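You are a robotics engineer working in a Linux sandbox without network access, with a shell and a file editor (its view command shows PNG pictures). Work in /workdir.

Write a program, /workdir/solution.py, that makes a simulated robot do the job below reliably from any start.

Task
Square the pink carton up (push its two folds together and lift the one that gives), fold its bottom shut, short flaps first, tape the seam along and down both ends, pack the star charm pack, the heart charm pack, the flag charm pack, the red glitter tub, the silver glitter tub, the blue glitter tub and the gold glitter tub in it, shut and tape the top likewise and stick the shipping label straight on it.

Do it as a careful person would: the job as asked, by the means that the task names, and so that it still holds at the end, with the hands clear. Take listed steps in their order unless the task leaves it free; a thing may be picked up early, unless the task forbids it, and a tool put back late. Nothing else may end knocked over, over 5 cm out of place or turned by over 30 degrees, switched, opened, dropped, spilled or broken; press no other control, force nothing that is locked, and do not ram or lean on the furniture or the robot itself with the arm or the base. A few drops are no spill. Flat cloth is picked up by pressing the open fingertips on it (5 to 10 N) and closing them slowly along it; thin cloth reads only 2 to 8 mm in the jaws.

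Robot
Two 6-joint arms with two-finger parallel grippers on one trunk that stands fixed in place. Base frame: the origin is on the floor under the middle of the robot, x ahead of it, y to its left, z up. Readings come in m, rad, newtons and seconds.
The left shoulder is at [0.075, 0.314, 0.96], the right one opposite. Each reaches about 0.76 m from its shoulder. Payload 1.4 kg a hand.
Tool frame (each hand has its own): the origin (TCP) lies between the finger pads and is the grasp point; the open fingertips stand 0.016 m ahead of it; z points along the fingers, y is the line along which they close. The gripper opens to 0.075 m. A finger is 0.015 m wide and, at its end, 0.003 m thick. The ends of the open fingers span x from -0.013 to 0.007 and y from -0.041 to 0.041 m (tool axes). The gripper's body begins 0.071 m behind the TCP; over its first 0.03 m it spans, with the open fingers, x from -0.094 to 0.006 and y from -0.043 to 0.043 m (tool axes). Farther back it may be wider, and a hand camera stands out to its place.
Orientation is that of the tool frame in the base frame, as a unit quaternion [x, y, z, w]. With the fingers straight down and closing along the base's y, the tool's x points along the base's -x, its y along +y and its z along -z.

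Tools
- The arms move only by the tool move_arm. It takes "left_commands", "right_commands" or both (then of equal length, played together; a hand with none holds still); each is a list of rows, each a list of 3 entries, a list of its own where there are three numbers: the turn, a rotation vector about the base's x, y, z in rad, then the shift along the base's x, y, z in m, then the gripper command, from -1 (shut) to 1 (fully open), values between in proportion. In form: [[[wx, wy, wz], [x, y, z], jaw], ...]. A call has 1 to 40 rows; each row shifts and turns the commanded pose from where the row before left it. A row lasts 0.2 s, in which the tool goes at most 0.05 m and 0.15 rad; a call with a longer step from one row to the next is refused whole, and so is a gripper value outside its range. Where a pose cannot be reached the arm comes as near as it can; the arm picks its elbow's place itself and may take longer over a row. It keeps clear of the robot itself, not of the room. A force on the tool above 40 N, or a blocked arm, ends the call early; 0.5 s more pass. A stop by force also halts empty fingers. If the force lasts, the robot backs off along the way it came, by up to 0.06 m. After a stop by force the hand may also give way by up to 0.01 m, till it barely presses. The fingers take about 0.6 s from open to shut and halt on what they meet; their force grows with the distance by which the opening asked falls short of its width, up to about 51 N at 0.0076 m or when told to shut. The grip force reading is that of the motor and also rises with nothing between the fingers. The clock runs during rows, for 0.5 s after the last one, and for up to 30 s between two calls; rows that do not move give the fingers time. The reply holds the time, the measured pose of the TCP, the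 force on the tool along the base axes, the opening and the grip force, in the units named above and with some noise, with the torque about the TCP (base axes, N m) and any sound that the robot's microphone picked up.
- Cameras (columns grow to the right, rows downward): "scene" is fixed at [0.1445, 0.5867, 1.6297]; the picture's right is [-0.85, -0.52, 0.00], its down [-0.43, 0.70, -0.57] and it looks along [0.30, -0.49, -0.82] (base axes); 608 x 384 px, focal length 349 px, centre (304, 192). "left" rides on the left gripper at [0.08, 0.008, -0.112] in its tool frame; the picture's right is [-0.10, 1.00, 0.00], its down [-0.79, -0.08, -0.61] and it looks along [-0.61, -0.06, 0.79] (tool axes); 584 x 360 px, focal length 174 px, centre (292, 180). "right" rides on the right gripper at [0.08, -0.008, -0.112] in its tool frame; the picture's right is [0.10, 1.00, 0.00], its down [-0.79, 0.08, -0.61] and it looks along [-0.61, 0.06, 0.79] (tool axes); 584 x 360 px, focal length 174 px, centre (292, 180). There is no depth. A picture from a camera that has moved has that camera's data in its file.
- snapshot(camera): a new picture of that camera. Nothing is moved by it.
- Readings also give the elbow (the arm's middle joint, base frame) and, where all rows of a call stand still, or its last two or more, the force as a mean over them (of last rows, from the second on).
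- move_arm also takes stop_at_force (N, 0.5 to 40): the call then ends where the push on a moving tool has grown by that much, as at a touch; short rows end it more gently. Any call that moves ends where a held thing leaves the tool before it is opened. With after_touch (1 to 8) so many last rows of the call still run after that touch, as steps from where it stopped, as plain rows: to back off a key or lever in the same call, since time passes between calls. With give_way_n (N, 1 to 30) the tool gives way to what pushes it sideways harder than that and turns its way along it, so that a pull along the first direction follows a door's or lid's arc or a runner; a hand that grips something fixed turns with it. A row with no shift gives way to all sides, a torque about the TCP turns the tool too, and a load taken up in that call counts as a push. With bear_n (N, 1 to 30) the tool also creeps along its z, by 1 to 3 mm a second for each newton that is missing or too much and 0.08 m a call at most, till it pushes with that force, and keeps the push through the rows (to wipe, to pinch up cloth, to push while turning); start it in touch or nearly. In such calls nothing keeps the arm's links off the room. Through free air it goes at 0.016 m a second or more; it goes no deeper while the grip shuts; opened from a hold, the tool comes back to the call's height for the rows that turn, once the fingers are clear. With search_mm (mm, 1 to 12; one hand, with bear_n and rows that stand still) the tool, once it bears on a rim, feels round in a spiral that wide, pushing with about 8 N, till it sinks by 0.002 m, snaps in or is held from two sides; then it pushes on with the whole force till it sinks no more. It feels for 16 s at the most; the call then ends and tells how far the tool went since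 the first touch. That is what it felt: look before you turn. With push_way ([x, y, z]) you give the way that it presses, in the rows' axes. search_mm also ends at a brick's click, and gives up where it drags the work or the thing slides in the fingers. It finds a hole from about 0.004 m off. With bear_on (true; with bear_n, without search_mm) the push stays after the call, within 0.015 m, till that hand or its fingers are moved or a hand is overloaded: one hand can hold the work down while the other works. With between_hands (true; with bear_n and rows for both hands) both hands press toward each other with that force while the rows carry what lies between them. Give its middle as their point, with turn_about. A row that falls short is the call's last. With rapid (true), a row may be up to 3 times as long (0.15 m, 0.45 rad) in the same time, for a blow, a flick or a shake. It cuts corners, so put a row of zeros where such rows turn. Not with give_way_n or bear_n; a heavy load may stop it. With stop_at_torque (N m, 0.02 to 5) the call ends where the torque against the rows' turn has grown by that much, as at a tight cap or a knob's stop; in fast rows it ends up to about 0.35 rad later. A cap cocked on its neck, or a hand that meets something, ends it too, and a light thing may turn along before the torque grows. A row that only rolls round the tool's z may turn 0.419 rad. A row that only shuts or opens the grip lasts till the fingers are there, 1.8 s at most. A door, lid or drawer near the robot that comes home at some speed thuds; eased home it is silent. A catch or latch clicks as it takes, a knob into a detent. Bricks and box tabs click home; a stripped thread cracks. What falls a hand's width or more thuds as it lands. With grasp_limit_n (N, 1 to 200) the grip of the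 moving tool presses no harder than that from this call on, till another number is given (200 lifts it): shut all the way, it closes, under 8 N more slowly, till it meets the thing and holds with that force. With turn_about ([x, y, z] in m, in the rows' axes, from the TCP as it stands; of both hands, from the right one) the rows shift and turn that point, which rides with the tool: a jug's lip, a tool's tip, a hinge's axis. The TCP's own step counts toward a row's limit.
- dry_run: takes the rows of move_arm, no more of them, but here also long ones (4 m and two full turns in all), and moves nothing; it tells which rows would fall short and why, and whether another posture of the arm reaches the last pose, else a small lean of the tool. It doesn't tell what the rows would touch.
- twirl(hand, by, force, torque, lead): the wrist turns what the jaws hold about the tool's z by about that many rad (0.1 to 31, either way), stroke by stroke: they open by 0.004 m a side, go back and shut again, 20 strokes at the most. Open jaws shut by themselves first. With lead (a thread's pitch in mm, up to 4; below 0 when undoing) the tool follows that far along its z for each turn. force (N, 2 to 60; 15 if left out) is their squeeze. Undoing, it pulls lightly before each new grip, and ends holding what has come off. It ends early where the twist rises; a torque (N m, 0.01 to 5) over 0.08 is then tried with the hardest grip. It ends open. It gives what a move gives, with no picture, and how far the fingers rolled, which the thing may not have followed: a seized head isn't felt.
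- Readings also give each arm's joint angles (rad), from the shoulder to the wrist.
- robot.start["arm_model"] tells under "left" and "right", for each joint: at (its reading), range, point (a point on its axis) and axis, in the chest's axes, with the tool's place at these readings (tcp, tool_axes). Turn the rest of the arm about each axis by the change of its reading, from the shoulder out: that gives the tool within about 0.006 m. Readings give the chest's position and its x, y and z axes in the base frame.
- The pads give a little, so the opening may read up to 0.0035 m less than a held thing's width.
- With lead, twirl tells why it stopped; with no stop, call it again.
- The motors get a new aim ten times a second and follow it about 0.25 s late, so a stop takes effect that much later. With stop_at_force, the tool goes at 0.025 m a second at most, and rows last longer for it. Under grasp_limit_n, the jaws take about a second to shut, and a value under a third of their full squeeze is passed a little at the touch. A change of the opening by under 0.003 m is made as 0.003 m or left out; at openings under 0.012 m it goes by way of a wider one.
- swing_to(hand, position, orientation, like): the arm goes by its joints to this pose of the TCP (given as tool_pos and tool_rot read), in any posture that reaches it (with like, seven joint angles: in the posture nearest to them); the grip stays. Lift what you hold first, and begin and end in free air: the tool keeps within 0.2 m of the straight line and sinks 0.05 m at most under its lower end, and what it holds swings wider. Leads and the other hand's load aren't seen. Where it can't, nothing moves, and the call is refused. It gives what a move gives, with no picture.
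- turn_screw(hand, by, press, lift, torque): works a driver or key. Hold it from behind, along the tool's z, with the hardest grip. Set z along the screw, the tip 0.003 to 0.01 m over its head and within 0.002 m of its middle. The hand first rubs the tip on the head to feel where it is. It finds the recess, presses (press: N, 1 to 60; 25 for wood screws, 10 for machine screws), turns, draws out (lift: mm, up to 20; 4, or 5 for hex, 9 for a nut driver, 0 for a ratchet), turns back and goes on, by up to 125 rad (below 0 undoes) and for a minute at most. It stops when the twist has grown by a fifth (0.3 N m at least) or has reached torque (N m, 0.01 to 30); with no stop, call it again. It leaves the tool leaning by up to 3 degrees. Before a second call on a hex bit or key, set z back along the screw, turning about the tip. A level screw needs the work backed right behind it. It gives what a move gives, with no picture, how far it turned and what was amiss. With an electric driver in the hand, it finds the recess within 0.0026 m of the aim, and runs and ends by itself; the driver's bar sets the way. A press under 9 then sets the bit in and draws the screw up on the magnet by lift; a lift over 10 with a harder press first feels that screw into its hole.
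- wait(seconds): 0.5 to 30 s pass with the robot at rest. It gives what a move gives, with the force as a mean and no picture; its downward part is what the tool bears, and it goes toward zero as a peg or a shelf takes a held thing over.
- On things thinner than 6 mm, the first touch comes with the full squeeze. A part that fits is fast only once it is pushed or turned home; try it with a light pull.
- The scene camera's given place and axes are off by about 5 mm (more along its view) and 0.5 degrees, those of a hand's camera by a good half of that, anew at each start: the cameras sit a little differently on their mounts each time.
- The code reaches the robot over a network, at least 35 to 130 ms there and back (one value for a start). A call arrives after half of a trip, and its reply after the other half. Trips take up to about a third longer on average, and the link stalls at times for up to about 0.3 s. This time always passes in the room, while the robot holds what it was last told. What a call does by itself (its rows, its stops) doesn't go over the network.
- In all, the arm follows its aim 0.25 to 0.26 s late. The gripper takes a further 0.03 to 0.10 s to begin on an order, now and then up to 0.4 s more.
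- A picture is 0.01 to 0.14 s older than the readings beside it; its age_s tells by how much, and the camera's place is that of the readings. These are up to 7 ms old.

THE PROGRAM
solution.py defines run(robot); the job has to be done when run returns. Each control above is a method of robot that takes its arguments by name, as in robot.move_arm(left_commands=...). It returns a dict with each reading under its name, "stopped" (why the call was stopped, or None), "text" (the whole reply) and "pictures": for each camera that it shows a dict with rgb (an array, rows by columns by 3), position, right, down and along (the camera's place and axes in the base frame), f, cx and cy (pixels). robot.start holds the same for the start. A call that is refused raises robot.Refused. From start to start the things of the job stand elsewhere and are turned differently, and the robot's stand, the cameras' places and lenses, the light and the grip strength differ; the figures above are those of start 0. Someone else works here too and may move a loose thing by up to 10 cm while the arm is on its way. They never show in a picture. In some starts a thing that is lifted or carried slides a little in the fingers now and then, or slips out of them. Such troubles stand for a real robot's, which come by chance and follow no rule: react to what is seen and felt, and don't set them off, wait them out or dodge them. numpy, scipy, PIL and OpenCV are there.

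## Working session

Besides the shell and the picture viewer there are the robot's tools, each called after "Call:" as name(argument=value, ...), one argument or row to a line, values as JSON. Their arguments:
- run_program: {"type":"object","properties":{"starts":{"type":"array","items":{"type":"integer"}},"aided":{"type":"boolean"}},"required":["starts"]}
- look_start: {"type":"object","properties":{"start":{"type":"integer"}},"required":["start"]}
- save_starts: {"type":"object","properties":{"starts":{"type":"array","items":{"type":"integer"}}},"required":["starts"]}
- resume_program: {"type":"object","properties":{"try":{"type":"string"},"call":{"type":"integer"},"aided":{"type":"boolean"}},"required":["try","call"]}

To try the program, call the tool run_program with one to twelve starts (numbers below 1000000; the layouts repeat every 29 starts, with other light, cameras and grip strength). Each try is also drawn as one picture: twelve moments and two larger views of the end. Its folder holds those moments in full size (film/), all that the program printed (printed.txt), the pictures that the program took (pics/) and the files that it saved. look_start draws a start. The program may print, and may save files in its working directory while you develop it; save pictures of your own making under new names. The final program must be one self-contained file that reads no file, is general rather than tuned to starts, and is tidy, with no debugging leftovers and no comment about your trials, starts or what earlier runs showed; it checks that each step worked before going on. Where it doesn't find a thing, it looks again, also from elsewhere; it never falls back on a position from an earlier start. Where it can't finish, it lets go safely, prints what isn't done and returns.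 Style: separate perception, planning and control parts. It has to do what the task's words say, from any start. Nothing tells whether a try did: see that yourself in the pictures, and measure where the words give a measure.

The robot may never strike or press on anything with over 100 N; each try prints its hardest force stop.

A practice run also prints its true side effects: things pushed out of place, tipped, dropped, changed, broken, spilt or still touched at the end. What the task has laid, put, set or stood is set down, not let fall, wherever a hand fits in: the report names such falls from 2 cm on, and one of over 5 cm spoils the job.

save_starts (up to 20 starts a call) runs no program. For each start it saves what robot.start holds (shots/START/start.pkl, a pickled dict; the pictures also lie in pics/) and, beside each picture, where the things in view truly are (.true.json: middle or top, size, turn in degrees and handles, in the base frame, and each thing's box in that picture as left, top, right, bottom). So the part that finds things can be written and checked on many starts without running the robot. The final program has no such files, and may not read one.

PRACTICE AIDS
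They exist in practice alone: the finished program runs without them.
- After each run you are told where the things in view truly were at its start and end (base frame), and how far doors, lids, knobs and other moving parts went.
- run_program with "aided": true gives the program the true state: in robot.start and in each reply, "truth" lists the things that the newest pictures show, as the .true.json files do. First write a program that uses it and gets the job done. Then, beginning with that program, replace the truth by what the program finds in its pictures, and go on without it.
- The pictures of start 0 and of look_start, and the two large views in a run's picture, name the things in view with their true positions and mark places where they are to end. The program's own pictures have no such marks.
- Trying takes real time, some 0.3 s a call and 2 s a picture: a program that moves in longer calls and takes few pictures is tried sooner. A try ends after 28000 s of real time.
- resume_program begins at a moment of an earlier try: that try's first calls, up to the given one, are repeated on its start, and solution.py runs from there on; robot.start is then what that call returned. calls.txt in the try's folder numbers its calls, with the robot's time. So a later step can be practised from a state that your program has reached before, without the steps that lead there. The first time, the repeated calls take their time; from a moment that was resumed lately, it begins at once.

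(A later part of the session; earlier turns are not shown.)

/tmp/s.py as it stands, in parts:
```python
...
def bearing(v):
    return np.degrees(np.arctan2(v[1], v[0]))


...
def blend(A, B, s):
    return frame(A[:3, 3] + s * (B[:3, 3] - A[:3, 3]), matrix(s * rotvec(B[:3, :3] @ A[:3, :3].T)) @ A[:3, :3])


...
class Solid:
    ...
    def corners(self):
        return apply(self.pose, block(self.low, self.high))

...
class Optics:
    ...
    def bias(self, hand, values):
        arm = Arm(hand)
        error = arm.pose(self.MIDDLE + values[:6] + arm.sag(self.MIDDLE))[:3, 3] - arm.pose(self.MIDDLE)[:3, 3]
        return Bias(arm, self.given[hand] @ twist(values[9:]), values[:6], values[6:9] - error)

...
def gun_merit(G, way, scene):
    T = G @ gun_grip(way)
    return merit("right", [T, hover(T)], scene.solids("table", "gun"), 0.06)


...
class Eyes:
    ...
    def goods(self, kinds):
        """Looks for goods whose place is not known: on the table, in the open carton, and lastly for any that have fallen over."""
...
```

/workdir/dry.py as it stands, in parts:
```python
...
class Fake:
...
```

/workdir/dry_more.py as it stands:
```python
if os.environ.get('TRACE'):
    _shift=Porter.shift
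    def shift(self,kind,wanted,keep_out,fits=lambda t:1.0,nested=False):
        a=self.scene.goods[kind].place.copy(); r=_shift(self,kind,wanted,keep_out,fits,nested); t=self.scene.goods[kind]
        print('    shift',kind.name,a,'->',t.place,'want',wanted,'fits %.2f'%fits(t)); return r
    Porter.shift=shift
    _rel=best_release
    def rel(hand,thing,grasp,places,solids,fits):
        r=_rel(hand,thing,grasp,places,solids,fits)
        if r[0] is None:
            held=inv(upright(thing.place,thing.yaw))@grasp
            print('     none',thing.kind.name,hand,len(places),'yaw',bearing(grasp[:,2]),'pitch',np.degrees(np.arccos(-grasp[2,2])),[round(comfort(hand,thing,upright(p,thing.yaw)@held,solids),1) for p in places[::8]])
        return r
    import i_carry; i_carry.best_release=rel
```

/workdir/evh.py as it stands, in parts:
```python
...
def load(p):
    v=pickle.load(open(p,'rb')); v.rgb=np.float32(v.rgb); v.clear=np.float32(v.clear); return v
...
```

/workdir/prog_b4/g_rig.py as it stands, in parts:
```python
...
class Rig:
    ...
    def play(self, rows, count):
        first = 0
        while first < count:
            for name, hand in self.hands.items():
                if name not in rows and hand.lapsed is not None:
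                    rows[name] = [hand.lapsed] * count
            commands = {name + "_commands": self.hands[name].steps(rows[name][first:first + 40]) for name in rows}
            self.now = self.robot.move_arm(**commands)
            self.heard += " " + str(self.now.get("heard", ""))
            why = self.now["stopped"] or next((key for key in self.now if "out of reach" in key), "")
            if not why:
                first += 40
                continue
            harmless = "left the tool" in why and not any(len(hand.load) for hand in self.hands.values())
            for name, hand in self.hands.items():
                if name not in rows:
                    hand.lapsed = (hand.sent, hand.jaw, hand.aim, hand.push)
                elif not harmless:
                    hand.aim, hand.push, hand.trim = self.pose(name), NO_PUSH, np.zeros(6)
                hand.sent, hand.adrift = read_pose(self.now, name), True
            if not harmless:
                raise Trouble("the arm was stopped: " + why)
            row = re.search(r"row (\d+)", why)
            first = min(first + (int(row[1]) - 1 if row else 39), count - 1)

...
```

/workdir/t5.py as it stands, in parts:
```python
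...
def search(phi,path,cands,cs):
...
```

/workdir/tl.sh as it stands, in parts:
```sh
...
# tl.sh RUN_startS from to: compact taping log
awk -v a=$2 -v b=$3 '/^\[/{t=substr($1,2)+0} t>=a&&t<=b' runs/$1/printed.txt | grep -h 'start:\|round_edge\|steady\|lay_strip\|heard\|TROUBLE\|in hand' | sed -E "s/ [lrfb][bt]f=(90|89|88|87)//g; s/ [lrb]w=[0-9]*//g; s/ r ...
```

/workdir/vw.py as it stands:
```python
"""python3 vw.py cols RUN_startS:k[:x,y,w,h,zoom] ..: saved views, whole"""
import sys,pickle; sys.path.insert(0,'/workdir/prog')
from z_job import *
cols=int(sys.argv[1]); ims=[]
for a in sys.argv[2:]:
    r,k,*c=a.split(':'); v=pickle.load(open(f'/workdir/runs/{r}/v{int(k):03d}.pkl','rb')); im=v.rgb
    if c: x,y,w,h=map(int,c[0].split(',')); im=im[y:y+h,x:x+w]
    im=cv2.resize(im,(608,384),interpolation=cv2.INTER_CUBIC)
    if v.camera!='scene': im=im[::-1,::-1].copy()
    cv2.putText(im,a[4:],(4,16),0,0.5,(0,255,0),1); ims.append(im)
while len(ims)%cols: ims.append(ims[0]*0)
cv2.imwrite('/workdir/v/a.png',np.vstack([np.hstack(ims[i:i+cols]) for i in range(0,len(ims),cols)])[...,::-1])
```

```bash
cd /workdir; grep -n "flag charm" runs/061_start15/printed.txt | cut -c1-130 | awk 'NR<8 || NR>34'; sed -n 205,232p runs/061_start15/printed.txt | grep -v "glitter\|charm" | cut -c1-230; python3 vw.py 2 061_start15:161 061_start15:162 061_start15:163 061_start15:164
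```

```text
72:   flag charm pack [31, 32, 33] (699,-186) s0.72 err(311,-227) -36 z0.753 t0
99:   flag charm pack [34, 35, 36] (704,-168) s0.70 err(316,-209) -43 z0.753 t0
105:   flag charm pack [37, 38] (733,-138) s0.52 err(345,-179) -22 z0.753 t0
106:   flag charm pack [37, 38] (735,-139) s0.52 err(347,-180) -32 z0.753 t0
119:   flag charm pack [39, 40, 41] (711,-185) s0.38 err(323,-226) 11 z0.753 t0
120:   flag charm pack [39, 40, 41] (711,-185) s0.38 err(323,-226) 11 z0.753 t0
135:   flag charm pack [42, 43, 44] (709,-203) s0.25 err(321,-244) -26 z0.753 t0
659:## TROUBLE call 868 t=993 pack 7 of the goods: the flag charm pack can't be reached ['pack:54', 'stow:59', 'take:65', 'expect:
660:Trying again: the flag charm pack can't be reached.
665:     left=7     right=-18     near=-28     far=-30   flag charm pack [156, 157, 158] (724,-173) s0.46 err(330,-187) 44 z0.753 
666:   flag charm pack [156, 157, 158] (735,-173) s0.47 err(341,-187) 0 z0.753 t0
668:## TROUBLE call 878 t=1007 pack 7 of the goods: the flag charm pack can't be reached ['pack:54', 'stow:59', 'take:65', 'expect
669:Trying again: the flag charm pack can't be reached.
675:     left=7     right=-18     near=-28     far=-30   flag charm pack [162, 163, 164] (724,-173) s0.46 err(330,-187) 44 z0.753 
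676:   flag charm pack [162, 163, 164] (741,-149) s0.48 err(347,-163) -18 z0.753 t0
678:## TROUBLE call 888 t=1020 pack 7 of the goods: the flag charm pack can't be reached ['pack:54', 'stow:59', 'take:65', 'expect
679:TROUBLE pack 7 of the goods : the flag charm pack can't be reached @ ['persist:87', 'pack:54', 'stow:59', 'take:65']

== 7 start the bottom's first long flap: t=339.7 call 293
[344] fold_long_flaps:198 l(523,-101,983) e(-5,3,-8) F(8,-5,1) w0 r(400,-255,980) e(-5,1,1) F(0,0,2) w0 | C(557,-115,866) y138 t90 bbf=-16 bw=90 fbf=33 lbf=85 lw=90 rbf=85 rw=90
[344] fold_long_flaps:200 l(521,-116,983) e(3,0,1) F(9,-4,3) w0 r(427,-230,990) e(0,0,-2) F(-6,-2,-2) w0 | C(560,-114,866) y138 t89 bbf=-7 bw=90 fbf=33 lbf=85 lw=90 rbf=85 rw=90
[346] fold_long_flaps:200 l(515,-127,983) e(2,-5,8) F(0,3,2) w0 r(435,-221,992) e(0,1,-1) F(-6,-2,-1) w0 | C(563,-111,866) y138 t88 bbf=-4 bw=90 fbf=47 lbf=87 lw=90 rbf=86 rw=90
[347] fold_long_flaps:200 l(510,-133,968) e(2,-6,4) F(-4,6,0) w0 r(437,-219,991) e(0,0,-2) F(-6,-1,-2) w0 | C(564,-108,866) y139 t88 bbf=-4 bw=90 fbf=60 lbf=88 lw=90 rbf=88 rw=90
[348] fold_long_flaps:200 l(505,-134,953) e(0,-3,1) F(-5,4,3) w0 r(438,-220,992) e(2,0,0) F(-6,0,-1) w0 | C(564,-102,866) y140 t89 bbf=-5 bw=90 fbf=74 lbf=89 lw=90 rbf=89 rw=90
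[348] fold_long_flaps:200 l(502,-129,936) e(-2,4,-5) F(-5,4,2) w0 r(438,-220,993) e(2,0,1) F(-4,0,-1) w0 | C(563,-92,866) y140 t90 bbf=-8 bw=90 fbf=88 lbf=90 lw=90 rbf=90 rw=90
[349] fold_long_flaps:200 l(503,-129,932) e(-1,4,-2) F(-6,4,4) w0 r(438,-219,994) e(2,1,1) F(3,-1,1) w0 | C(563,-91,866) y140 t90 bbf=-8 bw=90 fbf=90 lbf=90 lw=90 rbf=90 rw=90
[350] fold_long_flaps:204 l(502,-130,932) e(-2,3,-2) F(-5,7,5) w0 r(445,-205,988) e(-4,1,-1) F(-6,-2,-1) w0 | C(563,-91,866) y140 t90 bbf=4 bw=90 fbf=90 lbf=90 lw=90 rbf=90 rw=90
[351] fold_long_flaps:204 l(502,-129,932) e(-2,4,-2) F(4,0,12) w0 r(454,-195,976) e(-5,-2,-4) F(-7,-4,0) w0 | C(563,-91,866) y140 t90 bbf=17 bw=90 fbf=90 lbf=90 lw=90 rbf=90 rw=90
[352] fold_long_flaps:204 l(505,-126,932) e(1,7,-2) F(4,2,11) w0 r(460,-192,961) e(-5,-6,-5) F(-5,-6,4) w0 | C(568,-86,866) y140 t90 bbf=22 bw=90 fbf=90 lbf=90 lw=90 rbf=90 rw=90
[353] fold_long_flaps:204 l(510,-122,931) e(6,11,-3) F(-4,8,6) w0 r(463,-187,950) e(-6,-4,-4) F(-5,-6,6) w0 | C(574,-77,864) y141 t89 bbf=20 bw=90 fbf=90 lbf=90 lw=90 rbf=90 rw=90
[354] fold_long_flaps:204 l(504,-121,923) e(0,12,-10) F(-2,0,1) w0 r(472,-179,942) e(2,1,-1) F(1,0,2) w0 | C(585,-55,866) y143 t90 bw=91 fbf=52 lbf=88 lw=89 rbf=88 rw=89
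[355] fold_long_flaps:204 l(500,-119,920) e(-4,14,-14) F(-2,3,0) w0 r(473,-179,934) e(3,2,1) F(-1,0,2) w0 | C(582,-51,866) y145 t90 bw=91 fbf=50 lbf=88 lw=89 rbf=89 rw=89
[357] fold_long_flaps:208 l(538,-92,994) e(-1,1,-8) F(0,0,-3) w0 r(441,-221,1002) e(4,-2,-1) F(5,0,1) w0 | C(580,-51,866) y145 t90 bw=91 fbf=50 lbf=88 lw=89 rbf=86 rw=89
   carton [57, 58, 59] (522,-142) y-45 l-2 f(59,17,88,88) a0.18 n50 err(-6,-34,1) -9.7 | C(580,-51,866) y145 t90 bw=91 fbf=50 lbf=88 rbf=86 rw=89
   carton [57, 58, 59] (535,-114) y-35 l1 f(52,44,88,88) a0.52 n146 err(1,-1,1) -0.2 | C(580,-51,866) y145 t90 bw=91 fbf=50 lbf=88 rbf=86 rw=89
     left=50     right=-0   carton [57, 58, 59] (537,-113) y-35 l1 f(51,4,88,88) a0.71 n181 err(3,0,1) -0.2 | C(580,-51,866) y145 t90 bw=91 fbf=50 lbf=88 rbf=86 rw=89

## TROUBLE call 326 t=360 fold the bottom's long flaps: a long flap sprang back ['fold_long_flaps:210', 'expect:18']
Trying again: a long flap sprang back.
```

View /workdir/v/a.png

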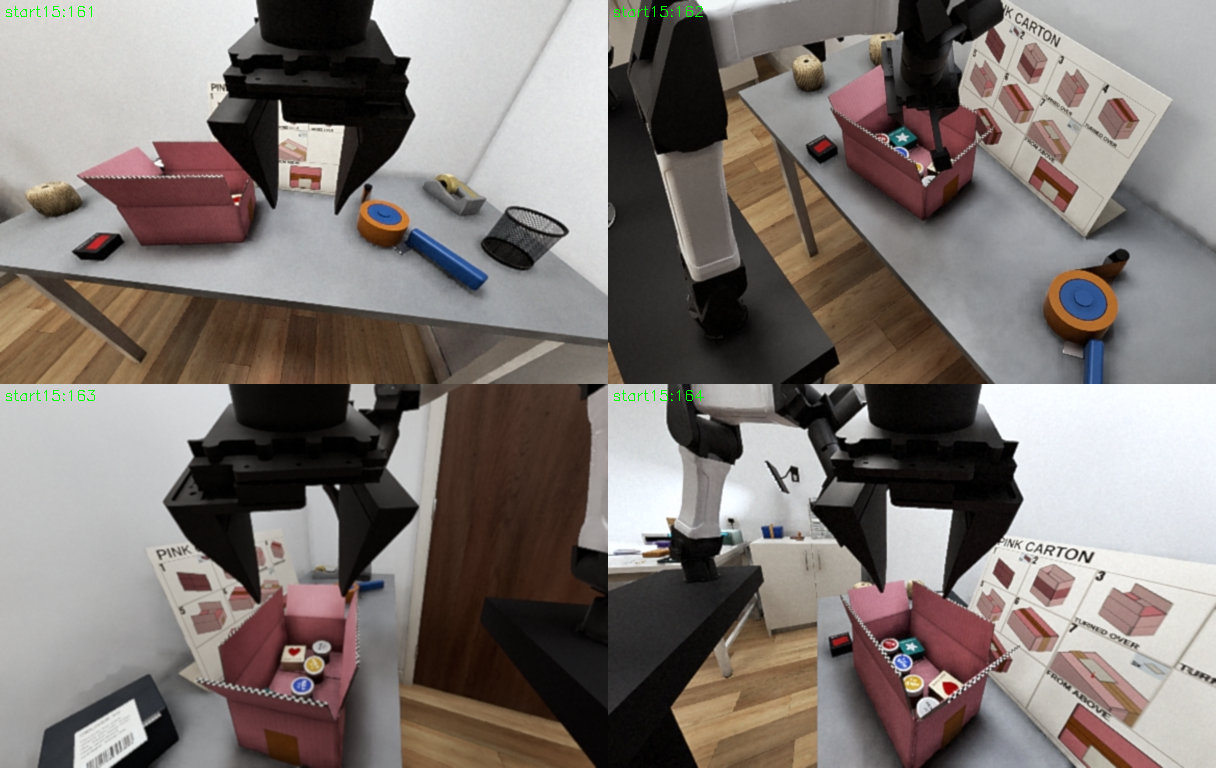

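```bash
cd /workdir; cat > t50.py <<'EOF'
import sys,pickle,glob,json; sys.path.insert(0,'/workdir')
from dry import *
Refused=Fake.Refused
import __main__; __main__.Refused=Refused
for f in sorted(glob.glob('/workdir/runs/0[56]*/ck_01*'),key=lambda f:int(f.split('start')[1].split('/')[0])):
    if f[14:17]<'058': continue
    c=pickle.load(open(f,'rb')); sc=c['scene']; T=c['truth']
    err={k.name[:2]:round(1e3*np.linalg.norm(t.place-T[k.name]['centre'][:2])) for k,t in sc.goods.items()}
    P=np.array([T[k.name]['centre'][:2] for k in GOODS])
    poster=[s for s in sc.clutter if s.corners()[:,2].max()>0.95]
    print(f[14:25],'o4',[round(float(np.degrees(c['hands'][h].bias.offsets[3]))) for h in HANDS],'front %.3f'%sc.front,'x-front',(P[:,0].min()-sc.front).round(3),(P[:,0].max()-sc.front).round(3),'y',P[:,1].min(),P[:,1].max(),'poster',[((s.corners()[:,0].min()-sc.front).round(2).item(),s.corners()[:,1].max().round(2).item()) for s in poster],len(err),{k:v for k,v in err.items() if v>10})
EOF
python3 t50.py
```

```text
059_start0/ o4 [0, 3] front 0.286 x-front 0.1 0.341 y 0.08 0.288 poster [(0.36, 0.03)] 7 {}
060_start1/ o4 [1, 0] front 0.334 x-front 0.049 0.287 y -0.068 0.154 poster [(0.36, -0.12)] 7 {}
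059_start1/ o4 [1, 0] front 0.334 x-front 0.049 0.287 y -0.068 0.154 poster [(0.37, -0.12)] 7 {}
060_start2/ o4 [2, 0] front 0.238 x-front 0.04 0.293 y -0.043 0.175 poster [(0.37, -0.08)] 7 {}
058_start2/ o4 [2, 0] front 0.238 x-front 0.04 0.293 y -0.043 0.175 poster [(0.37, -0.08)] 7 {}
060_start3/ o4 [-1, -6] front 0.238 x-front 0.068 0.237 y 0.022 0.259 poster [(0.35, -0.01)] 7 {}
058_start4/ o4 [-4, -2] front 0.238 x-front 0.031 0.263 y -0.16 0.13 poster [(0.37, -0.12)] 7 {}
060_start4/ o4 [-4, -2] front 0.238 x-front 0.031 0.263 y -0.16 0.13 poster [(0.37, -0.12)] 7 {}
061_start5/ o4 [1, -2] front 0.334 x-front 0.028 0.259 y -0.082 0.221 poster [(0.36, -0.07)] 7 {}
060_start5/ o4 [1, -2] front 0.334 x-front 0.028 0.259 y -0.082 0.221 poster [(0.36, -0.07)] 7 {}
060_start6/ o4 [2, 2] front 0.234 x-front 0.031 0.318 y -0.044 0.169 poster [(0.37, -0.07)] 7 {'fl': 11}
059_start6/ o4 [2, 2] front 0.238 x-front 0.027 0.314 y -0.044 0.169 poster [(0.36, -0.07)] 7 {'fl': 11}
061_start6/ o4 [2, 2] front 0.238 x-front 0.027 0.314 y -0.044 0.169 poster [(0.36, -0.07)] 7 {'fl': 11}
058_start7/ o4 [-2, 2] front 0.238 x-front 0.086 0.279 y -0.157 0.215 poster [(0.35, -0.06)] 7 {}
059_start7/ o4 [-2, 2] front 0.238 x-front 0.086 0.279 y -0.157 0.215 poster [(0.35, -0.06)] 7 {}
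059_start8/ o4 [-2, 7] front 0.374 x-front 0.075 0.293 y -0.092 0.213 poster [(0.37, -0.12)] 6 {}
060_start9/ o4 [1, -2] front 0.286 x-front 0.085 0.284 y 0.022 0.234 poster [(0.36, -0.03)] 7 {}
058_start10 o4 [2, 1] front 0.334 x-front 0.054 0.328 y 0.042 0.222 poster [(0.37, -0.02)] 7 {}
061_start11 o4 [-5, 2] front 0.286 x-front 0.065 0.327 y -0.012 0.187 poster [(0.37, -0.09)] 7 {}
060_start11 o4 [-5, 2] front 0.286 x-front 0.065 0.327 y -0.012 0.187 poster [(0.37, -0.09)] 7 {}
061_start12 o4 [-1, 5] front 0.286 x-front 0.025 0.256 y -0.034 0.233 poster [(0.36, -0.07)] 7 {}
060_start12 o4 [0, 5] front 0.286 x-front 0.025 0.256 y -0.034 0.233 poster [(0.37, -0.07)] 7 {}
061_start13 o4 [3, 4] front 0.378 x-front 0.073 0.26 y 0.028 0.317 poster [(0.37, -0.02)] 7 {}
058_start14 o4 [2, -4] front 0.334 x-front 0.078 0.28 y -0.095 0.131 poster [(0.34, -0.19)] 7 {}
059_start14 o4 [2, -4] front 0.334 x-front 0.078 0.28 y -0.095 0.131 poster [(0.34, -0.19)] 7 {}
061_start15 o4 [-1, 1] front 0.330 x-front 0.055 0.27 y -0.071 0.121 poster [] 7 {'fl': 381}
058_start16 o4 [-1, 3] front 0.338 x-front 0.032 0.277 y -0.108 0.204 poster [(0.36, -0.07)] 7 {}
061_start17 o4 [-6, 2] front 0.286 x-front 0.036 0.27 y 0.036 0.275 poster [(0.37, -0.05)] 7 {}
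058_start18 o4 [-4, 1] front 0.286 x-front 0.051 0.318 y 0.06 0.268 poster [(0.37, -0.01)] 7 {}
060_start18 o4 [-4, 1] front 0.286 x-front 0.051 0.318 y 0.06 0.268 poster [(0.37, -0.01)] 7 {}
059_start18 o4 [-4, 1] front 0.286 x-front 0.051 0.318 y 0.06 0.268 poster [(0.37, -0.01)] 7 {}
061_start18 o4 [-4, 1] front 0.286 x-front 0.051 0.318 y 0.06 0.268 poster [(0.37, -0.01)] 7 {}
059_start19 o4 [-1, 2] front 0.334 x-front 0.027 0.266 y -0.125 0.128 poster [(0.37, -0.12)] 7 {}
059_start20 o4 [1, 0] front 0.334 x-front 0.068 0.385 y -0.079 0.197 poster [(0.35, -0.15)] 7 {}
061_start21 o4 [0, -8] front 0.374 x-front 0.063 0.271 y -0.052 0.196 poster [(0.35, -0.09)] 7 {}
059_start22 o4 [-1, -1] front 0.334 x-front 0.018 0.249 y 0.003 0.231 poster [(0.33, 0.06)] 7 {}
058_start22 o4 [-1, -1] front 0.334 x-front 0.018 0.249 y 0.003 0.231 poster [(0.34, 0.06)] 7 {}
061_start23 o4 [0, 2] front 0.334 x-front 0.067 0.372 y -0.036 0.179 poster [(0.37, -0.13)] 7 {}
060_start24 o4 [0, 2] front 0.378 x-front 0.089 0.311 y -0.104 0.197 poster [(0.37, -0.12)] 7 {}
061_start24 o4 [0, 2] front 0.378 x-front 0.089 0.311 y -0.104 0.197 poster [(0.37, -0.12)] 7 {}
059_start24 o4 [0, 2] front 0.378 x-front 0.089 0.311 y -0.104 0.197 poster [(0.37, -0.12)] 7 {}
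058_start24 o4 [0, 2] front 0.378 x-front 0.089 0.311 y -0.104 0.197 poster [(0.37, -0.12)] 7 {}
058_start25 o4 [2, 0] front 0.238 x-front 0.045 0.308 y -0.095 0.148 poster [(0.36, -0.15)] 7 {}
061_start26 o4 [-2, 4] front 0.286 x-front 0.052 0.252 y -0.07 0.181 poster [(0.36, -0.11)] 7 {}
058_start27 o4 [1, -2] front 0.374 x-front 0.073 0.301 y -0.007 0.244 poster [(0.32, -0.11)] 7 {}
058_start28 o4 [1, 5] front 0.286 x-front 0.055 0.26 y -0.011 0.167 poster [(0.33, -0.08)] 7 {}
059_start28 o4 [1, 5] front 0.286 x-front 0.055 0.26 y -0.011 0.167 poster [(0.33, -0.08)] 7 {}
060_start28 o4 [1, 5] front 0.286 x-front 0.055 0.26 y -0.011 0.167 poster [(0.33, -0.08)] 7 {}
```

```bash
cd /workdir; grep -H "in hand" runs/0{59,60,61}_start*/printed.txt | sed 's/runs.//; s/.printed.txt: *in hand//; s/roller err.*//' | paste - - - | cut -c1-200; grep -H "left the tool" runs/0{58,59,60,61}_start*/printed.txt | grep TROUBLE | sed 's/runs.//; s/.printed.txt:## TROUBLE//; s/the arm was stopped: //' | cut -c1-250
```

```text
059_start0 [69] d(4,-1,6)(0,-2,0) 	059_start0 [158] d(1,-1,6)(0,-3,0) 	059_start0 [169] d(1,-1,6)(0,-3,0) 
059_start0 [184] d(3,-1,6)(0,-2,0) 	059_start14 [70] d(2,-1,4)(0,-1,0) 	059_start19 [84] d(3,0,4)(0,-2,0) 
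059_start20 [73] d(5,0,4)(0,-2,0) 	059_start20 [169] d(9,0,5)(0,-2,0) 	059_start20 [180] d(1,0,6)(0,-2,0) 
059_start22 [75] d(7,0,-1)(0,1,0) 	059_start22 [154] d(5,-1,2)(0,-1,0) 	059_start7 [61] d(4,-1,1)(0,0,0) 
059_start7 [72] d(3,-1,2)(0,-1,0) 	059_start7 [166] d(7,-1,0)(0,1,0) 	060_start1 [67] d(5,-1,3)(0,-1,0) 
060_start1 [164] d(5,-1,3)(0,-1,0) 	060_start12 [57] d(3,0,5)(0,-2,0) 	060_start2 [60] d(5,-1,5)(0,-2,0) 
060_start2 [136] d(3,-1,5)(0,-2,0) 	060_start28 [59] d(2,0,-10)(0,5,0) 	060_start28 [151] d(3,-1,-3)(0,2,0) 
060_start3 [69] d(5,0,-2)(0,1,0) 	060_start3 [143] d(3,-2,-1)(0,1,0) 	060_start6 [60] d(6,0,-2)(0,1,0) 
060_start9 [55] d(3,-1,0)(0,0,0) 	060_start9 [135] d(0,-1,0)(0,0,0) 	061_start11 [59] d(-1,0,7)(0,-3,0) 
061_start11 [148] d(2,-1,6)(0,-3,0) 	061_start12 [68] d(4,1,5)(0,-2,0) 	061_start12 [143] d(2,0,6)(0,-2,0) 
061_start13 [59] d(3,-1,0)(0,0,0) 	061_start13 [155] d(3,0,0)(0,0,0) 	061_start15 [87] d(7,-1,0)(0,1,0) 
061_start17 [58] d(8,-1,0)(0,0,0) 	061_start17 [148] d(2,0,-1)(0,1,0) 	061_start18 [55] d(3,-2,-2)(0,1,0) 
061_start21 [65] d(2,-1,3)(0,-2,0) 	061_start23 [57] d(4,-1,3)(0,-1,0) 	061_start23 [144] d(4,0,2)(0,0,0) 
061_start26 [57] d(5,0,-1)(0,1,0) 	061_start26 [146] d(4,0,-6)(0,3,0) 	061_start6 [68] d(4,0,4)(0,-1,0) 
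061_start6 [141] d(2,0,6)(0,-2,0) 		
058_start2 call 885 t=1075 pack 7 of the goods: stopped in row 9 (left hand): the held thing left the tool; the commanded pose is now the measured  ['pack:53', '<genexpr>:53', 'bring:41', 'shift:138', 'set_down:90']
058_start22 call 459 t=540 tape the bottom: stopped in row 23 (right hand): the held thing left the tool; the commanded pose is now the measure ['recover:66', 'let_go:61', 'put:243', 'go:19', 'travel:202']
058_start22/printed.txt:TROUBLE tape the bottom : stopped in row 23 (right hand): the held thing left the tool; the commanded pose is now the measured one @ ['persist:76', 'recover:66', 'let_go:61', 'put:243']
060_start6 call 535 t=553 pack 1 of the goods: stopped in row 1 (left hand): the held thing left the tool; the commanded pose is now the measured  ['pack:53', '<genexpr>:53', 'bring:43', 'hand_over:156', 'clear:150']
061_start18 call 812 t=890 tape the top: stopped in row 14 (right hand): the held thing left the tool; the commanded pose is now the measure ['tape:133', 'lay_strip:108', 'prepare:58', 'go:19', 'travel:221']
061_start5 call 333 t=368 tape the bottom: stopped in row 29 (right hand): the held thing left the tool; the commanded pose is now the measure ['tape:133', 'lay_strip:108', 'prepare:58', 'go:19', 'travel:221']
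```

```bash
cd /workdir; for s in 11 12 13 6 17 26; do echo start $s; grep -h "peel:\|shipping label \[" runs/061_start$s/printed.txt | sed 's/ C(.*y-[0-9]* t[0-9]*//; s/ [a-z]*[fw]=[-0-9]*//g' | cut -c1-130 | head -7; done; ls runs/061_start5 | grep -v "pkl"
```

```text
start 11
   shipping label [0, 0, 0] (625,11) s0.95 None
   shipping label [158] (624,9) s0.95 err(-3,-1) -2 z0.815 t0
[1127] peel:28 l(567,15,829) e(0,-3,7) F(-3,2,3) w29 |
[1129] peel:29 l(581,6,821) e(0,0,3) F(-4,2,3) w29 |
[1130] peel:30 l(580,6,818) e(-1,0,0) F(-2,2,2) w29 |
[1132] peel:31 l(580,6,817) e(0,0,-1) F(-2,1,3) w0 |
[1135] peel:32 l(585,9,898) e(-1,1,-6) F(0,0,-4) w0 |
start 12
   shipping label [0, 0, 0] (617,72) s0.98 None
   shipping label [153] (617,70) s0.98 err(-6,0) 0 z0.815 t0
[1041] peel:28 l(553,82,829) e(2,3,5) F(-3,2,3) w30 |
[1043] peel:29 l(568,74,821) e(0,0,1) F(-3,1,3) w30 |
[1044] peel:30 l(568,74,819) e(0,-1,-1) F(1,-1,0) w30 |
[1045] peel:31 l(568,74,820) e(0,0,0) F(-1,-1,2) w0 |
[1048] peel:32 l(577,74,903) e(1,0,-5) F(0,0,-2) w0 |
start 13
   shipping label [0, 0, 0] (727,115) s0.98 None
   shipping label [165] (722,116) s0.97 err(-10,0) -0 z0.815 t0
[1245] peel:28 l(658,101,828) e(0,-1,4) F(-4,2,3) w31 |
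[1246] peel:29 l(673,106,820) e(-1,2,1) F(-4,2,3) w31 |
[1248] peel:30 l(674,105,817) e(-1,1,-2) F(-3,2,2) w31 |
[1250] peel:31 l(675,104,821) e(0,1,1) F(-8,3,4) w0 |
[1254] peel:32 l(677,109,901) e(-5,3,-7) F(-2,0,-3) w0 |
start 6
   shipping label [0, 0, 0] (569,71) s0.97 None
   shipping label [151] (568,69) s0.98 err(-5,-1) 0 z0.815 t0
[1051] peel:28 l(505,76,835) e(1,-2,7) F(-2,1,3) w30 |
[1052] peel:29 l(519,76,821) e(-1,3,0) F(-3,1,2) w30 |
[1053] peel:30 l(520,73,820) e(1,0,-1) F(-2,1,1) w30 |
[1055] peel:31 l(522,73,823) e(3,0,2) F(-4,1,4) w0 |
[1058] peel:32 l(528,75,907) e(1,2,-2) F(-1,0,-3) w0 |
start 17
   shipping label [0, 0, 0] (632,83) s0.99 None
   shipping label [158] (631,81) s0.99 err(-4,-1) 0 z0.815 t0
[1120] peel:28 l(567,95,828) e(1,0,4) F(-2,2,3) w30 |
[1121] peel:29 l(584,91,821) e(1,2,2) F(-3,2,3) w30 |
[1122] peel:30 l(583,90,818) e(0,1,-1) F(-2,2,2) w30 |
[1124] peel:31 l(583,90,819) e(1,1,0) F(0,-1,2) w0 |
[1128] peel:32 l(591,88,904) e(1,0,-4) F(0,0,-2) w0 |
start 26
   shipping label [0, 0, 0] (631,51) s0.97 None
   shipping label [156] (631,50) s0.98 err(-9,1) 0 z0.815 t0
[1244] peel:28 l(567,65,831) e(1,1,7) F(-4,1,2) w30 |
[1246] peel:29 l(583,59,821) e(0,1,2) F(-3,2,2) w30 |
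[1247] peel:30 l(582,58,818) e(-1,0,-1) F(-4,2,4) w30 |
[1249] peel:31 l(584,58,820) e(1,0,0) F(-4,1,2) w0 |
[1253] peel:32 l(591,58,904) e(0,1,-4) F(0,0,-3) w0 |
calls.txt
film
film.png
pics
printed.txt
solution.py
```

```bash
cd /workdir; sed -n 150,221p prog/j_folds.py; sed -n 233,299p runs/061_start15/printed.txt | grep -v "glitter\|charm\|carton \[" | sed 's/ [lrb]w=[0-9]*//g; s/ [lr]bf=[0-9]*//g; s/fold_long_flaps//; s/ w0//g' | cut -c1-170
```

```text
        start = carton.angle("near")
        rig.track({"right": between_flaps(carton, start, 0.01)}, speed=0.12)
        for angle in (75, 88, 100, 100):
            rig.track({"right": (between_flaps(carton, max(angle, start)), -0.22 * max(angle - start, 0) * Z)}, speed=0.05)
        expect(rig.lag("right")[2] < 0.008, "the short flaps don't go down")
        for angle in (15, 30, 45):
            rig.track({"left": (grip.pose(carton, max(angle, carton.angle("left"))), -0.05 * angle * Z)})
        rig.relax("right")
        rig.move({"right": [between_flaps(carton, 100, 0.03), between_flaps(carton, 100, 0.14)]}, speed=0.15)
        self.go({"right": vantage("right", carton, self.scene.solids())})
        for angle in (58, 70):
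            rig.track({"left": (grip.pose(carton, angle), -0.08 * angle * Z)})
        rig.relax("left")
        rig.move({"left": grip.pose(carton, 38)})

    def start_long_flap(self):
        """Gets the left flap in over the short ones, which it then holds by itself, and draws the carton to its slant by it."""
        if not FlapGrip(self.scene.carton).within_reach:
            self.draw_back()
        rig, carton = self.rig, self.scene.carton
        goal = replace(carton, place=self.scene.bench() - [0, 0.012], yaw=SLANT - 3).folded(left=32, near=86, far=86)
        start, grip = carton.angle("left"), FlapGrip(carton)
        tucked = carton.loose() == HANDS and start > 22
        if tucked and abs(carton.yaw - goal.yaw) < 9:
            return
        right = vantage("right", carton, self.scene.solids()) if tucked else between_flaps(carton, 100, 0.14)
        self.go({"left": grip.pose(carton, start, 0.06)}, 0.2)
        self.go({"right": right}, OPEN)
        self.eyes.check_unmoved(*HANDS)
        rig.track({"left": grip.pose(carton, start)}, speed=0.1)
        rig.move({"left": grip.pose(carton, start)})
        self.grip("left", SHUT, 0.0005, 0.008, "the long flap")
        self.scene.becoming = replace(carton, flaps=goal.flaps), goal
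        if not tucked:
            self.tuck(grip)
        for share in (0, 0.3, 0.65, 1, 1):
            rig.track({"left": shifted(grip.pose(partway(carton, goal, share), 38), 0.003 * Z)}, speed=0.07, turn=0.4)
        self.let_go("left", -0.3, grip.pose(goal, 38, 0.06))
        carton = self.eyes.carton(goal, loose=HANDS)
        expect(carton.angle("left") > 22, "the long flap did not go in over the short ones")
        expect(abs(carton.yaw - goal.yaw) < 9, "the carton did not turn")

    def fold_long_flaps(self):
        """Presses both long flaps shut at once, from opposite sides; they then stay half shut."""
        rig, carton = self.rig, self.scene.carton
        starts = {side: carton.angle(side) - 3 for side in HANDS}
        self.scene.becoming = (carton.folded(left=42, right=42),)
        self.go({side: pressing(carton, side, starts[side], 0.035, 0.02) for side in HANDS}, SHUT)
        rig.track({side: pressing(carton, side, starts[side], 0.012) for side in HANDS})
        for angles in ((38, -3), (48, 6), (60, 9), (74, 9), (86, 9), (93, 9)):
            rig.track({side: (pressing(carton, side, max(angle, starts[side])), flap_push(carton, side, angle, starts[side]))
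                       for side, angle in zip(HANDS, angles)})
        for angle in (24, 40, 56, 70, 82, 93):
            push = flap_push(carton, "right", angle, starts["right"])
            rig.move({"left": (pressing(carton, "left", 93), -10 * Z - 0.6 * push * [1, 1, 0]),
                      "right": (pressing(carton, "right", max(angle, starts["right"])), push)})
            rig.correct("right")
        rig.relax()
        rig.move({side: [pressing(carton, side, *at) for at in ((70, 0.003), (48, 0.012), (35, 0.035))] for side in HANDS}, speed=0.1)
        carton = self.eyes.carton(carton.folded(left=42, right=42, near=88, far=88), loose=HANDS)
        expect(min(carton.angle("left"), carton.angle("right")) > 34, "a long flap sprang back")

    def hold_shut(self):
        """Shuts both long flaps with the left fingers, which stay on them."""
        rig, carton = self.rig, self.scene.carton
        start = min(carton.angle("left"), carton.angle("right"), 80)
        self.go({"left": astride(carton, start, 0.04)[0]}, OPEN)
        rig.track({"left": astride(carton, start, 0.008)[0]}, speed=0.1)
        for angle in (55, 68, 80, 91):
            pose, opening = astride(carton, angle)
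            rig.track({"left": (pose, jaw_for(opening), -11 * ramp(angle, start, 90) * Z)}, speed=0.05)
        self.scene.carton, self.scene.becoming = carton.folded(left=90, right=90, near=90, far=90), (carton,)
[363] back_off:52 l(405,-49,1107) e(1,0,0) F(0,0,-1) r(392,-277,1140) e(6,-2,1) F(-3,2,-3) | C(580,-51,866) y145 t90 fbf=50
[376] :198 l(535,-57,973) e(-5,1,-8) F(6,-4,0) r(452,-188,993) e(-5,2,2) F(0,0,2) | C(580,-51,866) y145 t90 fbf=50
[377] :200 l(538,-66,975) e(2,-2,3) F(8,-4,1) r(464,-179,991) e(1,1,0) F(-5,-1,-1) | C(580,-51,866) y145 t90 fbf=50
[378] :200 l(538,-65,975) e(3,-1,2) F(0,1,-1) r(474,-169,995) e(4,2,3) F(-5,-1,-2) | C(583,-47,866) y145 t88 fbf=50
[379] :200 l(536,-72,971) e(3,-3,7) F(-7,5,-2) r(474,-169,994) e(2,-1,2) F(-6,-1,-2) | C(582,-48,866) y145 t89 bbf=4 fbf=54
[380] :200 l(530,-77,953) e(0,-3,1) F(-5,4,1) r(474,-169,993) e(2,-1,1) F(-5,0,-2) | C(582,-45,866) y145 t90 bbf=4 fbf=70
[381] :200 l(529,-76,938) e(-1,-1,-2) F(-5,4,1) r(472,-167,992) e(1,1,0) F(3,-1,2) | C(581,-41,866) y145 t90 bbf=3 fbf=85
[382] :200 l(529,-74,933) e(-1,1,-1) F(-6,3,2) r(471,-167,991) e(-1,1,-1) F(4,0,2) | C(581,-40,866) y145 t90 bbf=3 fbf=89
[382] :204 l(528,-74,931) e(-1,2,-3) F(-1,0,7) r(479,-155,988) e(-2,-1,0) F(-6,-3,-1) | C(583,-38,866) y145 t90 bbf=11 fbf=90
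[384] :204 l(531,-71,930) e(1,5,-3) F(0,3,9) r(483,-144,975) e(-8,-4,-5) F(-8,-5,0) | C(586,-33,865) y145 t89 bbf=18 fbf=90
[384] :204 l(535,-64,930) e(5,12,-4) F(3,2,8) r(489,-138,959) e(-8,-6,-7) F(-9,-6,1) | C(591,-25,863) y145 t89 bbf=20 fbf=90
[385] :204 l(537,-61,929) e(8,15,-5) F(6,2,10) r(491,-136,948) e(-8,-9,-6) F(-5,-9,7) | C(594,-21,862) y145 t88 bbf=22 fbf=90
[386] :204 l(540,-57,929) e(10,19,-5) F(-3,7,5) r(501,-126,946) e(1,0,2) F(-5,-9,13) | C(600,-7,862) y148 t89 bbf=24 fbf=90
[387] :204 l(541,-55,929) e(11,20,-5) F(4,4,9) r(505,-122,943) e(5,3,9) F(-8,-11,19) | C(601,-3,862) y148 t89 bbf=30 fbf=90
[389] :208 l(559,-28,995) e(1,2,-7) F(-1,1,-2) r(478,-168,1002) e(6,0,0) F(5,0,0) | C(603,10,866) y153 t90 bbf=6 fbf=52

## TROUBLE call 369 t=392 fold the bottom's long flaps: a long flap sprang back [':210', 'expect:18']
Trying again: a long flap sprang back.
[395] back_off:52 l(437,9,1116) e(2,-2,1) F(-5,3,-6) r(440,-236,1128) e(5,-1,1) F(-5,2,-4) | C(603,10,866) y153 t90 bbf=6 fbf=52
[407] :198 l(557,1,971) e(-7,4,-10) F(7,-3,0) r(496,-140,994) e(-5,1,2) F(0,-1,2) | C(603,10,866) y153 t90 bbf=6 fbf=52 ftf=6
[408] :200 l(563,-12,975) e(3,-2,3) F(7,-3,2) r(506,-129,992) e(1,1,0) F(-2,-2,0) | C(603,10,866) y153 t90 bbf=6 fbf=52 ftf=6
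[409] :200 l(566,-13,979) e(5,-3,8) F(-6,3,-2) r(511,-122,993) e(2,1,1) F(-7,-2,-2) | C(603,11,866) y153 t90 bbf=6 fbf=52 ftf=6
[410] :200 l(561,-15,967) e(2,-2,3) F(-6,3,-1) r(513,-120,993) e(2,0,1) F(-6,-1,-1) | C(604,13,866) y153 t89 bbf=6 fbf=54 ftf=6
[411] :200 l(558,-22,952) e(1,-3,0) F(-4,3,0) r(514,-121,993) e(3,-1,1) F(-7,-1,-2) | C(604,13,866) y153 t90 bbf=7 fbf=70 ftf=7
[412] :200 l(557,-21,938) e(0,0,-2) F(-4,1,2) r(513,-120,993) e(2,0,1) F(2,0,1) | C(602,16,866) y153 t90 bbf=7 fbf=84 ftf=8
[413] :200 l(556,-18,932) e(-1,2,-2) F(-3,0,4) r(512,-120,993) e(1,0,0) F(0,0,0) | C(603,17,866) y153 t90 bbf=7 fbf=89 ftf=8
[414] :204 l(555,-20,930) e(-1,1,-4) F(-6,3,6) r(515,-105,987) e(-4,-1,-2) F(-7,-2,-2) | C(603,19,866) y153 t90 bbf=14 fbf=90 ftf=10
[415] :204 l(557,-17,930) e(0,4,-4) F(3,1,9) r(523,-91,980) e(-3,-1,0) F(-8,-5,2) | C(605,23,865) y153 t89 bbf=26 fbf=90 ftf=12
[416] :204 l(557,-17,929) e(0,4,-4) F(-2,3,8) r(529,-79,970) e(-2,2,4) F(-3,-3,8) | C(606,23,865) y153 t89 bbf=42 fbf=90 ftf=13
[417] :204 l(557,-17,930) e(0,4,-4) F(4,0,11) r(534,-70,957) e(1,6,3) F(-3,0,8) | C(605,23,865) y153 t89 bbf=60 fbf=90 ftf=12
[418] :204 l(557,-18,930) e(0,3,-4) F(-6,3,5) r(536,-71,945) e(2,3,2) F(-1,0,7) | C(604,20,865) y153 t90 bbf=74 fbf=90 ftf=10
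[419] :204 l(556,-20,930) e(-1,1,-4) F(-3,0,6) r(534,-75,931) e(0,-1,-2) F(1,2,8) | C(602,16,866) y153 t90 bbf=90 btf=4 fbf=90
[421] :208 l(579,29,996) e(-1,1,-7) F(5,-2,1) r(515,-119,1003) e(4,0,0) F(4,0,0) | C(603,18,866) y153 t90 bbf=45 fbf=53 ftf=8

== 8 fold the bottom's long flaps: t=425.7 call 413
```

```bash
cd /workdir; cat > t51.py <<'EOF'
import re,glob,numpy as np
for f in sorted(glob.glob('runs/06[01]_start*/printed.txt')+glob.glob('runs/059_start*/printed.txt')):
    L=[l for l in open(f) if 'fold_long_flaps:' in l and l.startswith('[')]
    g=[]
    for l in L:
        m=re.search(r'C\((-?\d+),(-?\d+),(\d+)\) y(-?\d+)',l); k='b' if m and int(m[3])>830 else 't'
        get=lambda n:int((re.search(r' '+n+k+r'f=(-?\d+)',l) or [0,0])[1])
        if m: g.append((float(l[1:l.index(']')]),int(m[1]),int(m[2]),int(m[4]),get('f'),get('b'),k))
    groups=[]
    for r in g:
        if not groups or r[0]-groups[-1][-1][0]>8: groups.append([])
        groups[-1].append(r)
    for G in groups:
        if len(G)<14: continue
        y=np.radians(G[0][3]); n=np.array([-np.sin(y),np.cos(y)]); n*=np.sign(n[1])
        print(f[5:16],G[0][6],'start',G[0][4:6],'across',[int((np.array(r[1:3])-G[0][1:3])@n) for r in G[1:]],'right',[r[5 if G[6][4]>G[6][5] else 4] for r in G[6:13]])
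EOF
python3 t51.py | cut -c1-170
```

```text
059_start0/ b start (32, -19) across [-1, 2, 5, 9, 15, 15, 16, 16, 21, 21, 21, 16, 16] right [-3, 8, 21, 37, 54, 68, 87]
059_start0/ t start (33, -18) across [2, 2, 2, 2, 7, 7, 7, 7, 7, 7, 7, 7, 7] right [0, 13, 29, 50, 64, 79, 88]
059_start14 b start (34, -16) across [1, 7, 10, 13, 19, 20, 20, 20, 24, 24, 23, 19, 20] right [-8, 4, 19, 33, 53, 68, 87]
059_start19 b start (31, -15) across [1, 4, 6, 8, 16, 16, 16, 16, 17, 16, 13, 8, 14] right [-5, 5, 22, 41, 55, 73, 90]
059_start20 b start (32, -14) across [3, 6, 9, 9, 18, 18, 18, 20, 23, 23, 23, 20, 19] right [-7, 5, 18, 32, 49, 65, 86]
059_start20 t start (31, -15) across [2, 2, 2, 2, 6, 7, 7, 7, 7, 7, 7, 7, 7] right [0, 15, 31, 48, 64, 75, 87]
059_start22 b start (33, -16) across [3, 6, 9, 15, 17, 17, 17, 18, 19, 19, 15, 12, 16] right [-6, 6, 20, 38, 54, 69, 89]
059_start22 t start (33, -14) across [4, 4, 4, 4, 9, 10, 10, 10, 10, 10, 10, 10, 10] right [0, 12, 28, 46, 63, 74, 86]
059_start7/ b start (32, -17) across [2, 5, 7, 10, 16, 16, 17, 18, 21, 21, 18, 14, 16] right [-6, 6, 21, 36, 54, 67, 85]
059_start7/ t start (33, -14) across [1, 2, 2, 2, 6, 6, 7, 7, 7, 7, 7, 6, 6] right [3, 14, 30, 48, 63, 76, 87]
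060_start1/ b start (33, -17) across [-1, 3, 9, 9, 16, 17, 17, 19, 21, 21, 19, 13, 17] right [-6, 7, 21, 37, 53, 70, 87]
060_start1/ t start (33, -19) across [2, 3, 4, 4, 10, 10, 10, 10, 10, 10, 9, 9, 9] right [0, 14, 28, 47, 64, 75, 88]
060_start12 b start (33, -17) across [2, 6, 6, 10, 15, 16, 17, 19, 20, 20, 18, 14, 15] right [-4, 6, 20, 36, 54, 68, 84]
060_start2/ b start (33, -18) across [2, 6, 9, 12, 18, 19, 19, 19, 21, 21, 18, 13, 18] right [-7, 6, 20, 36, 52, 69, 87]
060_start2/ t start (33, -16) across [2, 2, 2, 2, 4, 5, 5, 5, 5, 5, 5, 5, 5] right [5, 16, 32, 50, 64, 76, 88]
060_start28 b start (33, -16) across [4, 7, 9, 11, 16, 16, 16, 19, 19, 19, 16, 11, 16] right [0, 9, 24, 39, 56, 71, 84]
060_start28 t start (32, -20) across [0, 1, 1, 1, 5, 5, 5, 5, 5, 5, 5, 5, 5] right [4, 16, 29, 48, 62, 74, 85]
060_start3/ b start (33, -16) across [2, 5, 7, 8, 15, 17, 17, 17, 17, 17, 15, 10, 16] right [-7, 6, 23, 39, 55, 70, 86]
060_start3/ t start (33, -16) across [1, 2, 2, 2, 9, 9, 9, 9, 9, 9, 9, 9, 9] right [0, 12, 28, 47, 61, 76, 88]
060_start4/ b start (33, -17) across [4, 6, 8, 11, 16, 17, 17, 17, 17, 17, 14, 10, 15] right [-4, 7, 24, 41, 58, 73, 88]
060_start6/ b start (32, -18) across [2, 4, 6, 9, 14, 14, 15, 16, 17, 17, 14, 9, 13] right [-3, 7, 24, 40, 56, 68, 90]
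060_start9/ b start (32, -18) across [2, 6, 9, 15, 18, 21, 21, 21, 26, 28, 28, 23, 22] right [-8, 0, 17, 29, 44, 60, 80]
060_start9/ t start (32, -18) across [2, 2, 2, 2, 6, 6, 6, 6, 6, 6, 6, 6, 6] right [3, 14, 30, 47, 65, 76, 85]
061_start11 b start (33, -17) across [3, 6, 11, 15, 21, 21, 21, 21, 25, 25, 24, 19, 23] right [-7, 4, 20, 36, 51, 65, 86]
061_start11 t start (32, -17) across [2, 2, 2, 2, 6, 6, 6, 6, 6, 6, 6, 6, 6] right [4, 16, 33, 51, 65, 76, 87]
061_start12 b start (33, -17) across [0, 6, 9, 10, 16, 18, 18, 18, 21, 21, 20, 15, 16] right [-7, 4, 19, 33, 54, 68, 84]
061_start12 t start (32, -17) across [0, 1, 1, 1, 8, 8, 8, 8, 8, 8, 8, 8, 8] right [0, 13, 27, 46, 60, 74, 86]
061_start13 b start (33, -17) across [2, 5, 9, 14, 19, 19, 19, 19, 24, 25, 24, 19, 18] right [-7, 4, 19, 31, 50, 67, 87]
061_start13 t start (33, -17) across [0, 1, 1, 1, 3, 3, 3, 3, 3, 3, 3, 3, 3] right [4, 17, 34, 51, 66, 78, 89]
061_start15 b start (33, -16) across [2, 6, 9, 14, 21, 21, 21, 21, 28, 39, 63, 64, 62] right [-8, 4, 17, 22, 20, 0, 0]
061_start15 b start (50, 0) across [0, 4, 3, 6, 8, 9, 12, 18, 27, 32, 47, 51, 63] right [3, 11, 18, 20, 22, 24, 30]
061_start15 b start (52, 6) across [0, 0, 3, 3, 4, 6, 8, 12, 12, 12, 9, 4, 7] right [7, 14, 26, 42, 60, 74, 90]
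061_start17 b start (32, -16) across [4, 7, 10, 14, 18, 18, 18, 20, 20, 20, 17, 12, 17] right [-5, 6, 23, 38, 51, 67, 84]
061_start17 t start (32, -18) across [2, 3, 3, 3, 5, 8, 8, 8, 8, 8, 8, 8, 8] right [4, 15, 30, 48, 61, 72, 85]
061_start18 b start (32, -17) across [3, 6, 9, 11, 20, 20, 20, 20, 22, 22, 20, 15, 18] right [-6, 3, 20, 38, 54, 66, 87]
061_start18 t start (32, -17) across [2, 3, 3, 3, 8, 10, 10, 10, 10, 10, 10, 10, 10] right [0, 14, 29, 48, 62, 75, 86]
061_start21 b start (33, -18) across [1, 5, 8, 12, 19, 19, 19, 20, 22, 22, 19, 13, 17] right [-8, 4, 20, 34, 50, 67, 87]
061_start23 b start (33, -16) across [2, 6, 8, 13, 20, 20, 20, 20, 24, 25, 25, 21, 22] right [-8, 4, 19, 31, 51, 66, 86]
061_start23 t start (33, -17) across [2, 3, 3, 3, 3, 3, 3, 3, 2, 2, 2, 2, 2] right [7, 21, 37, 52, 65, 80, 90]
061_start26 b start (33, -19) across [4, 6, 7, 12, 17, 17, 17, 18, 19, 19, 17, 12, 15] right [-7, 5, 21, 37, 54, 70, 88]
061_start26 t start (33, -17) across [1, 2, 2, 1, 3, 3, 3, 3, 3, 3, 3, 3, 3] right [5, 17, 33, 50, 63, 76, 87]
061_start5/ b start (33, -16) across [3, 6, 11, 13, 22, 22, 22, 23, 29, 30, 29, 25, 24] right [-9, 4, 17, 27, 46, 63, 84]
061_start6/ b start (33, -18) across [2, 4, 7, 10, 16, 17, 17, 18, 20, 20, 18, 12, 17] right [-6, 5, 22, 38, 55, 70, 84]
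061_start6/ t start (33, -18) across [0, 1, 1, 1, 1, 5, 5, 5, 5, 5, 5, 5, 5] right [4, 15, 33, 47, 63, 74, 88]
```

```bash
cd /workdir; cat > t52.py <<'EOF'
import sys,pickle,glob,json; sys.path.insert(0,'/workdir')
from dry import *
Refused=Fake.Refused
for s in (23,12,13,17,26,6,11):
  for f in glob.glob(f'/workdir/runs/061_start{s}/ck_23*'):
    c=pickle.load(open(f,'rb')); sc=c['scene']; home=c['own']['gunner']['home']
    for h in HANDS: ARMS[h].base=c['hands'][h].arm.base
    print(s,sc.gun[:2,3],round(bearing(sc.gun[:,0])),home[:2,3],round(bearing(home[:,0])))
    for t in (0,0.5,0.85,1): print('  ',t,[round(gun_merit(blend(sc.gun,home,t),p,sc),2) for p in (0,15,28,42,51)])
EOF
python3 t52.py | sed 's/np.float64//g'
```

```text
23 [ 0.415 -0.729] 21 [ 0.549 -0.632] 12
   0 [(-11.87), (-11.41), (-11.15), (-11.02), (-11.04)]
   0.5 [(-12.09), (-11.14), (0.52), (1.0), (1.0)]
   0.85 [(-12.46), (-11.19), (1.0), (1.0), (1.0)]
   1 [(-12.68), (-11.28), (1.0), (1.0), (1.0)]
12 [ 0.37 -0.71] 18 [ 0.498 -0.575] 10
   0 [(-1.01), (0.59), (1.0), (1.0), (0.94)]
   0.5 [(0.87), (1.0), (1.0), (1.0), (1.0)]
   0.85 [(0.86), (1.0), (1.0), (1.0), (1.0)]
   1 [(0.79), (1.0), (1.0), (1.0), (1.0)]
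13 [ 0.545 -0.531] 41 [ 0.584 -0.526] 4
   0 [(-10.87), (0.83), (1.0), (1.0), (1.0)]
   0.5 [(-11.2), (1.0), (1.0), (1.0), (1.0)]
   0.85 [(-11.42), (1.0), (1.0), (1.0), (1.0)]
   1 [(-11.52), (1.0), (1.0), (1.0), (1.0)]
17 [ 0.364 -0.657] 24 [ 0.488 -0.528] 21
   0 [(-0.68), (0.72), (1.0), (1.0), (1.0)]
   0.5 [(1.0), (0.99), (0.99), (1.0), (1.0)]
   0.85 [(1.0), (1.0), (1.0), (1.0), (1.0)]
   1 [(1.0), (1.0), (1.0), (1.0), (1.0)]
26 [ 0.501 -0.627] 22 [ 0.476 -0.58 ] 4
   0 [(-11.4), (0.15), (1.0), (1.0), (1.0)]
   0.5 [(0.07), (1.0), (1.0), (1.0), (1.0)]
   0.85 [(0.86), (1.0), (1.0), (1.0), (1.0)]
   1 [(1.0), (1.0), (1.0), (1.0), (1.0)]
6 [ 0.318 -0.688] 19 [ 0.448 -0.573] 10
   0 [(0.42), (0.94), (1.0), (1.0), (0.89)]
   0.5 [(1.0), (1.0), (1.0), (1.0), (1.0)]
   0.85 [(1.0), (1.0), (1.0), (1.0), (1.0)]
   1 [(1.0), (1.0), (1.0), (1.0), (1.0)]
11 [ 0.363 -0.678] 32 [ 0.482 -0.514] 10
   0 [(0.99), (0.97), (0.66), (-10.06), (-10.65)]
   0.5 [(1.0), (1.0), (1.0), (1.0), (1.0)]
   0.85 [(1.0), (1.0), (1.0), (1.0), (1.0)]
   1 [(1.0), (1.0), (1.0), (1.0), (1.0)]
```

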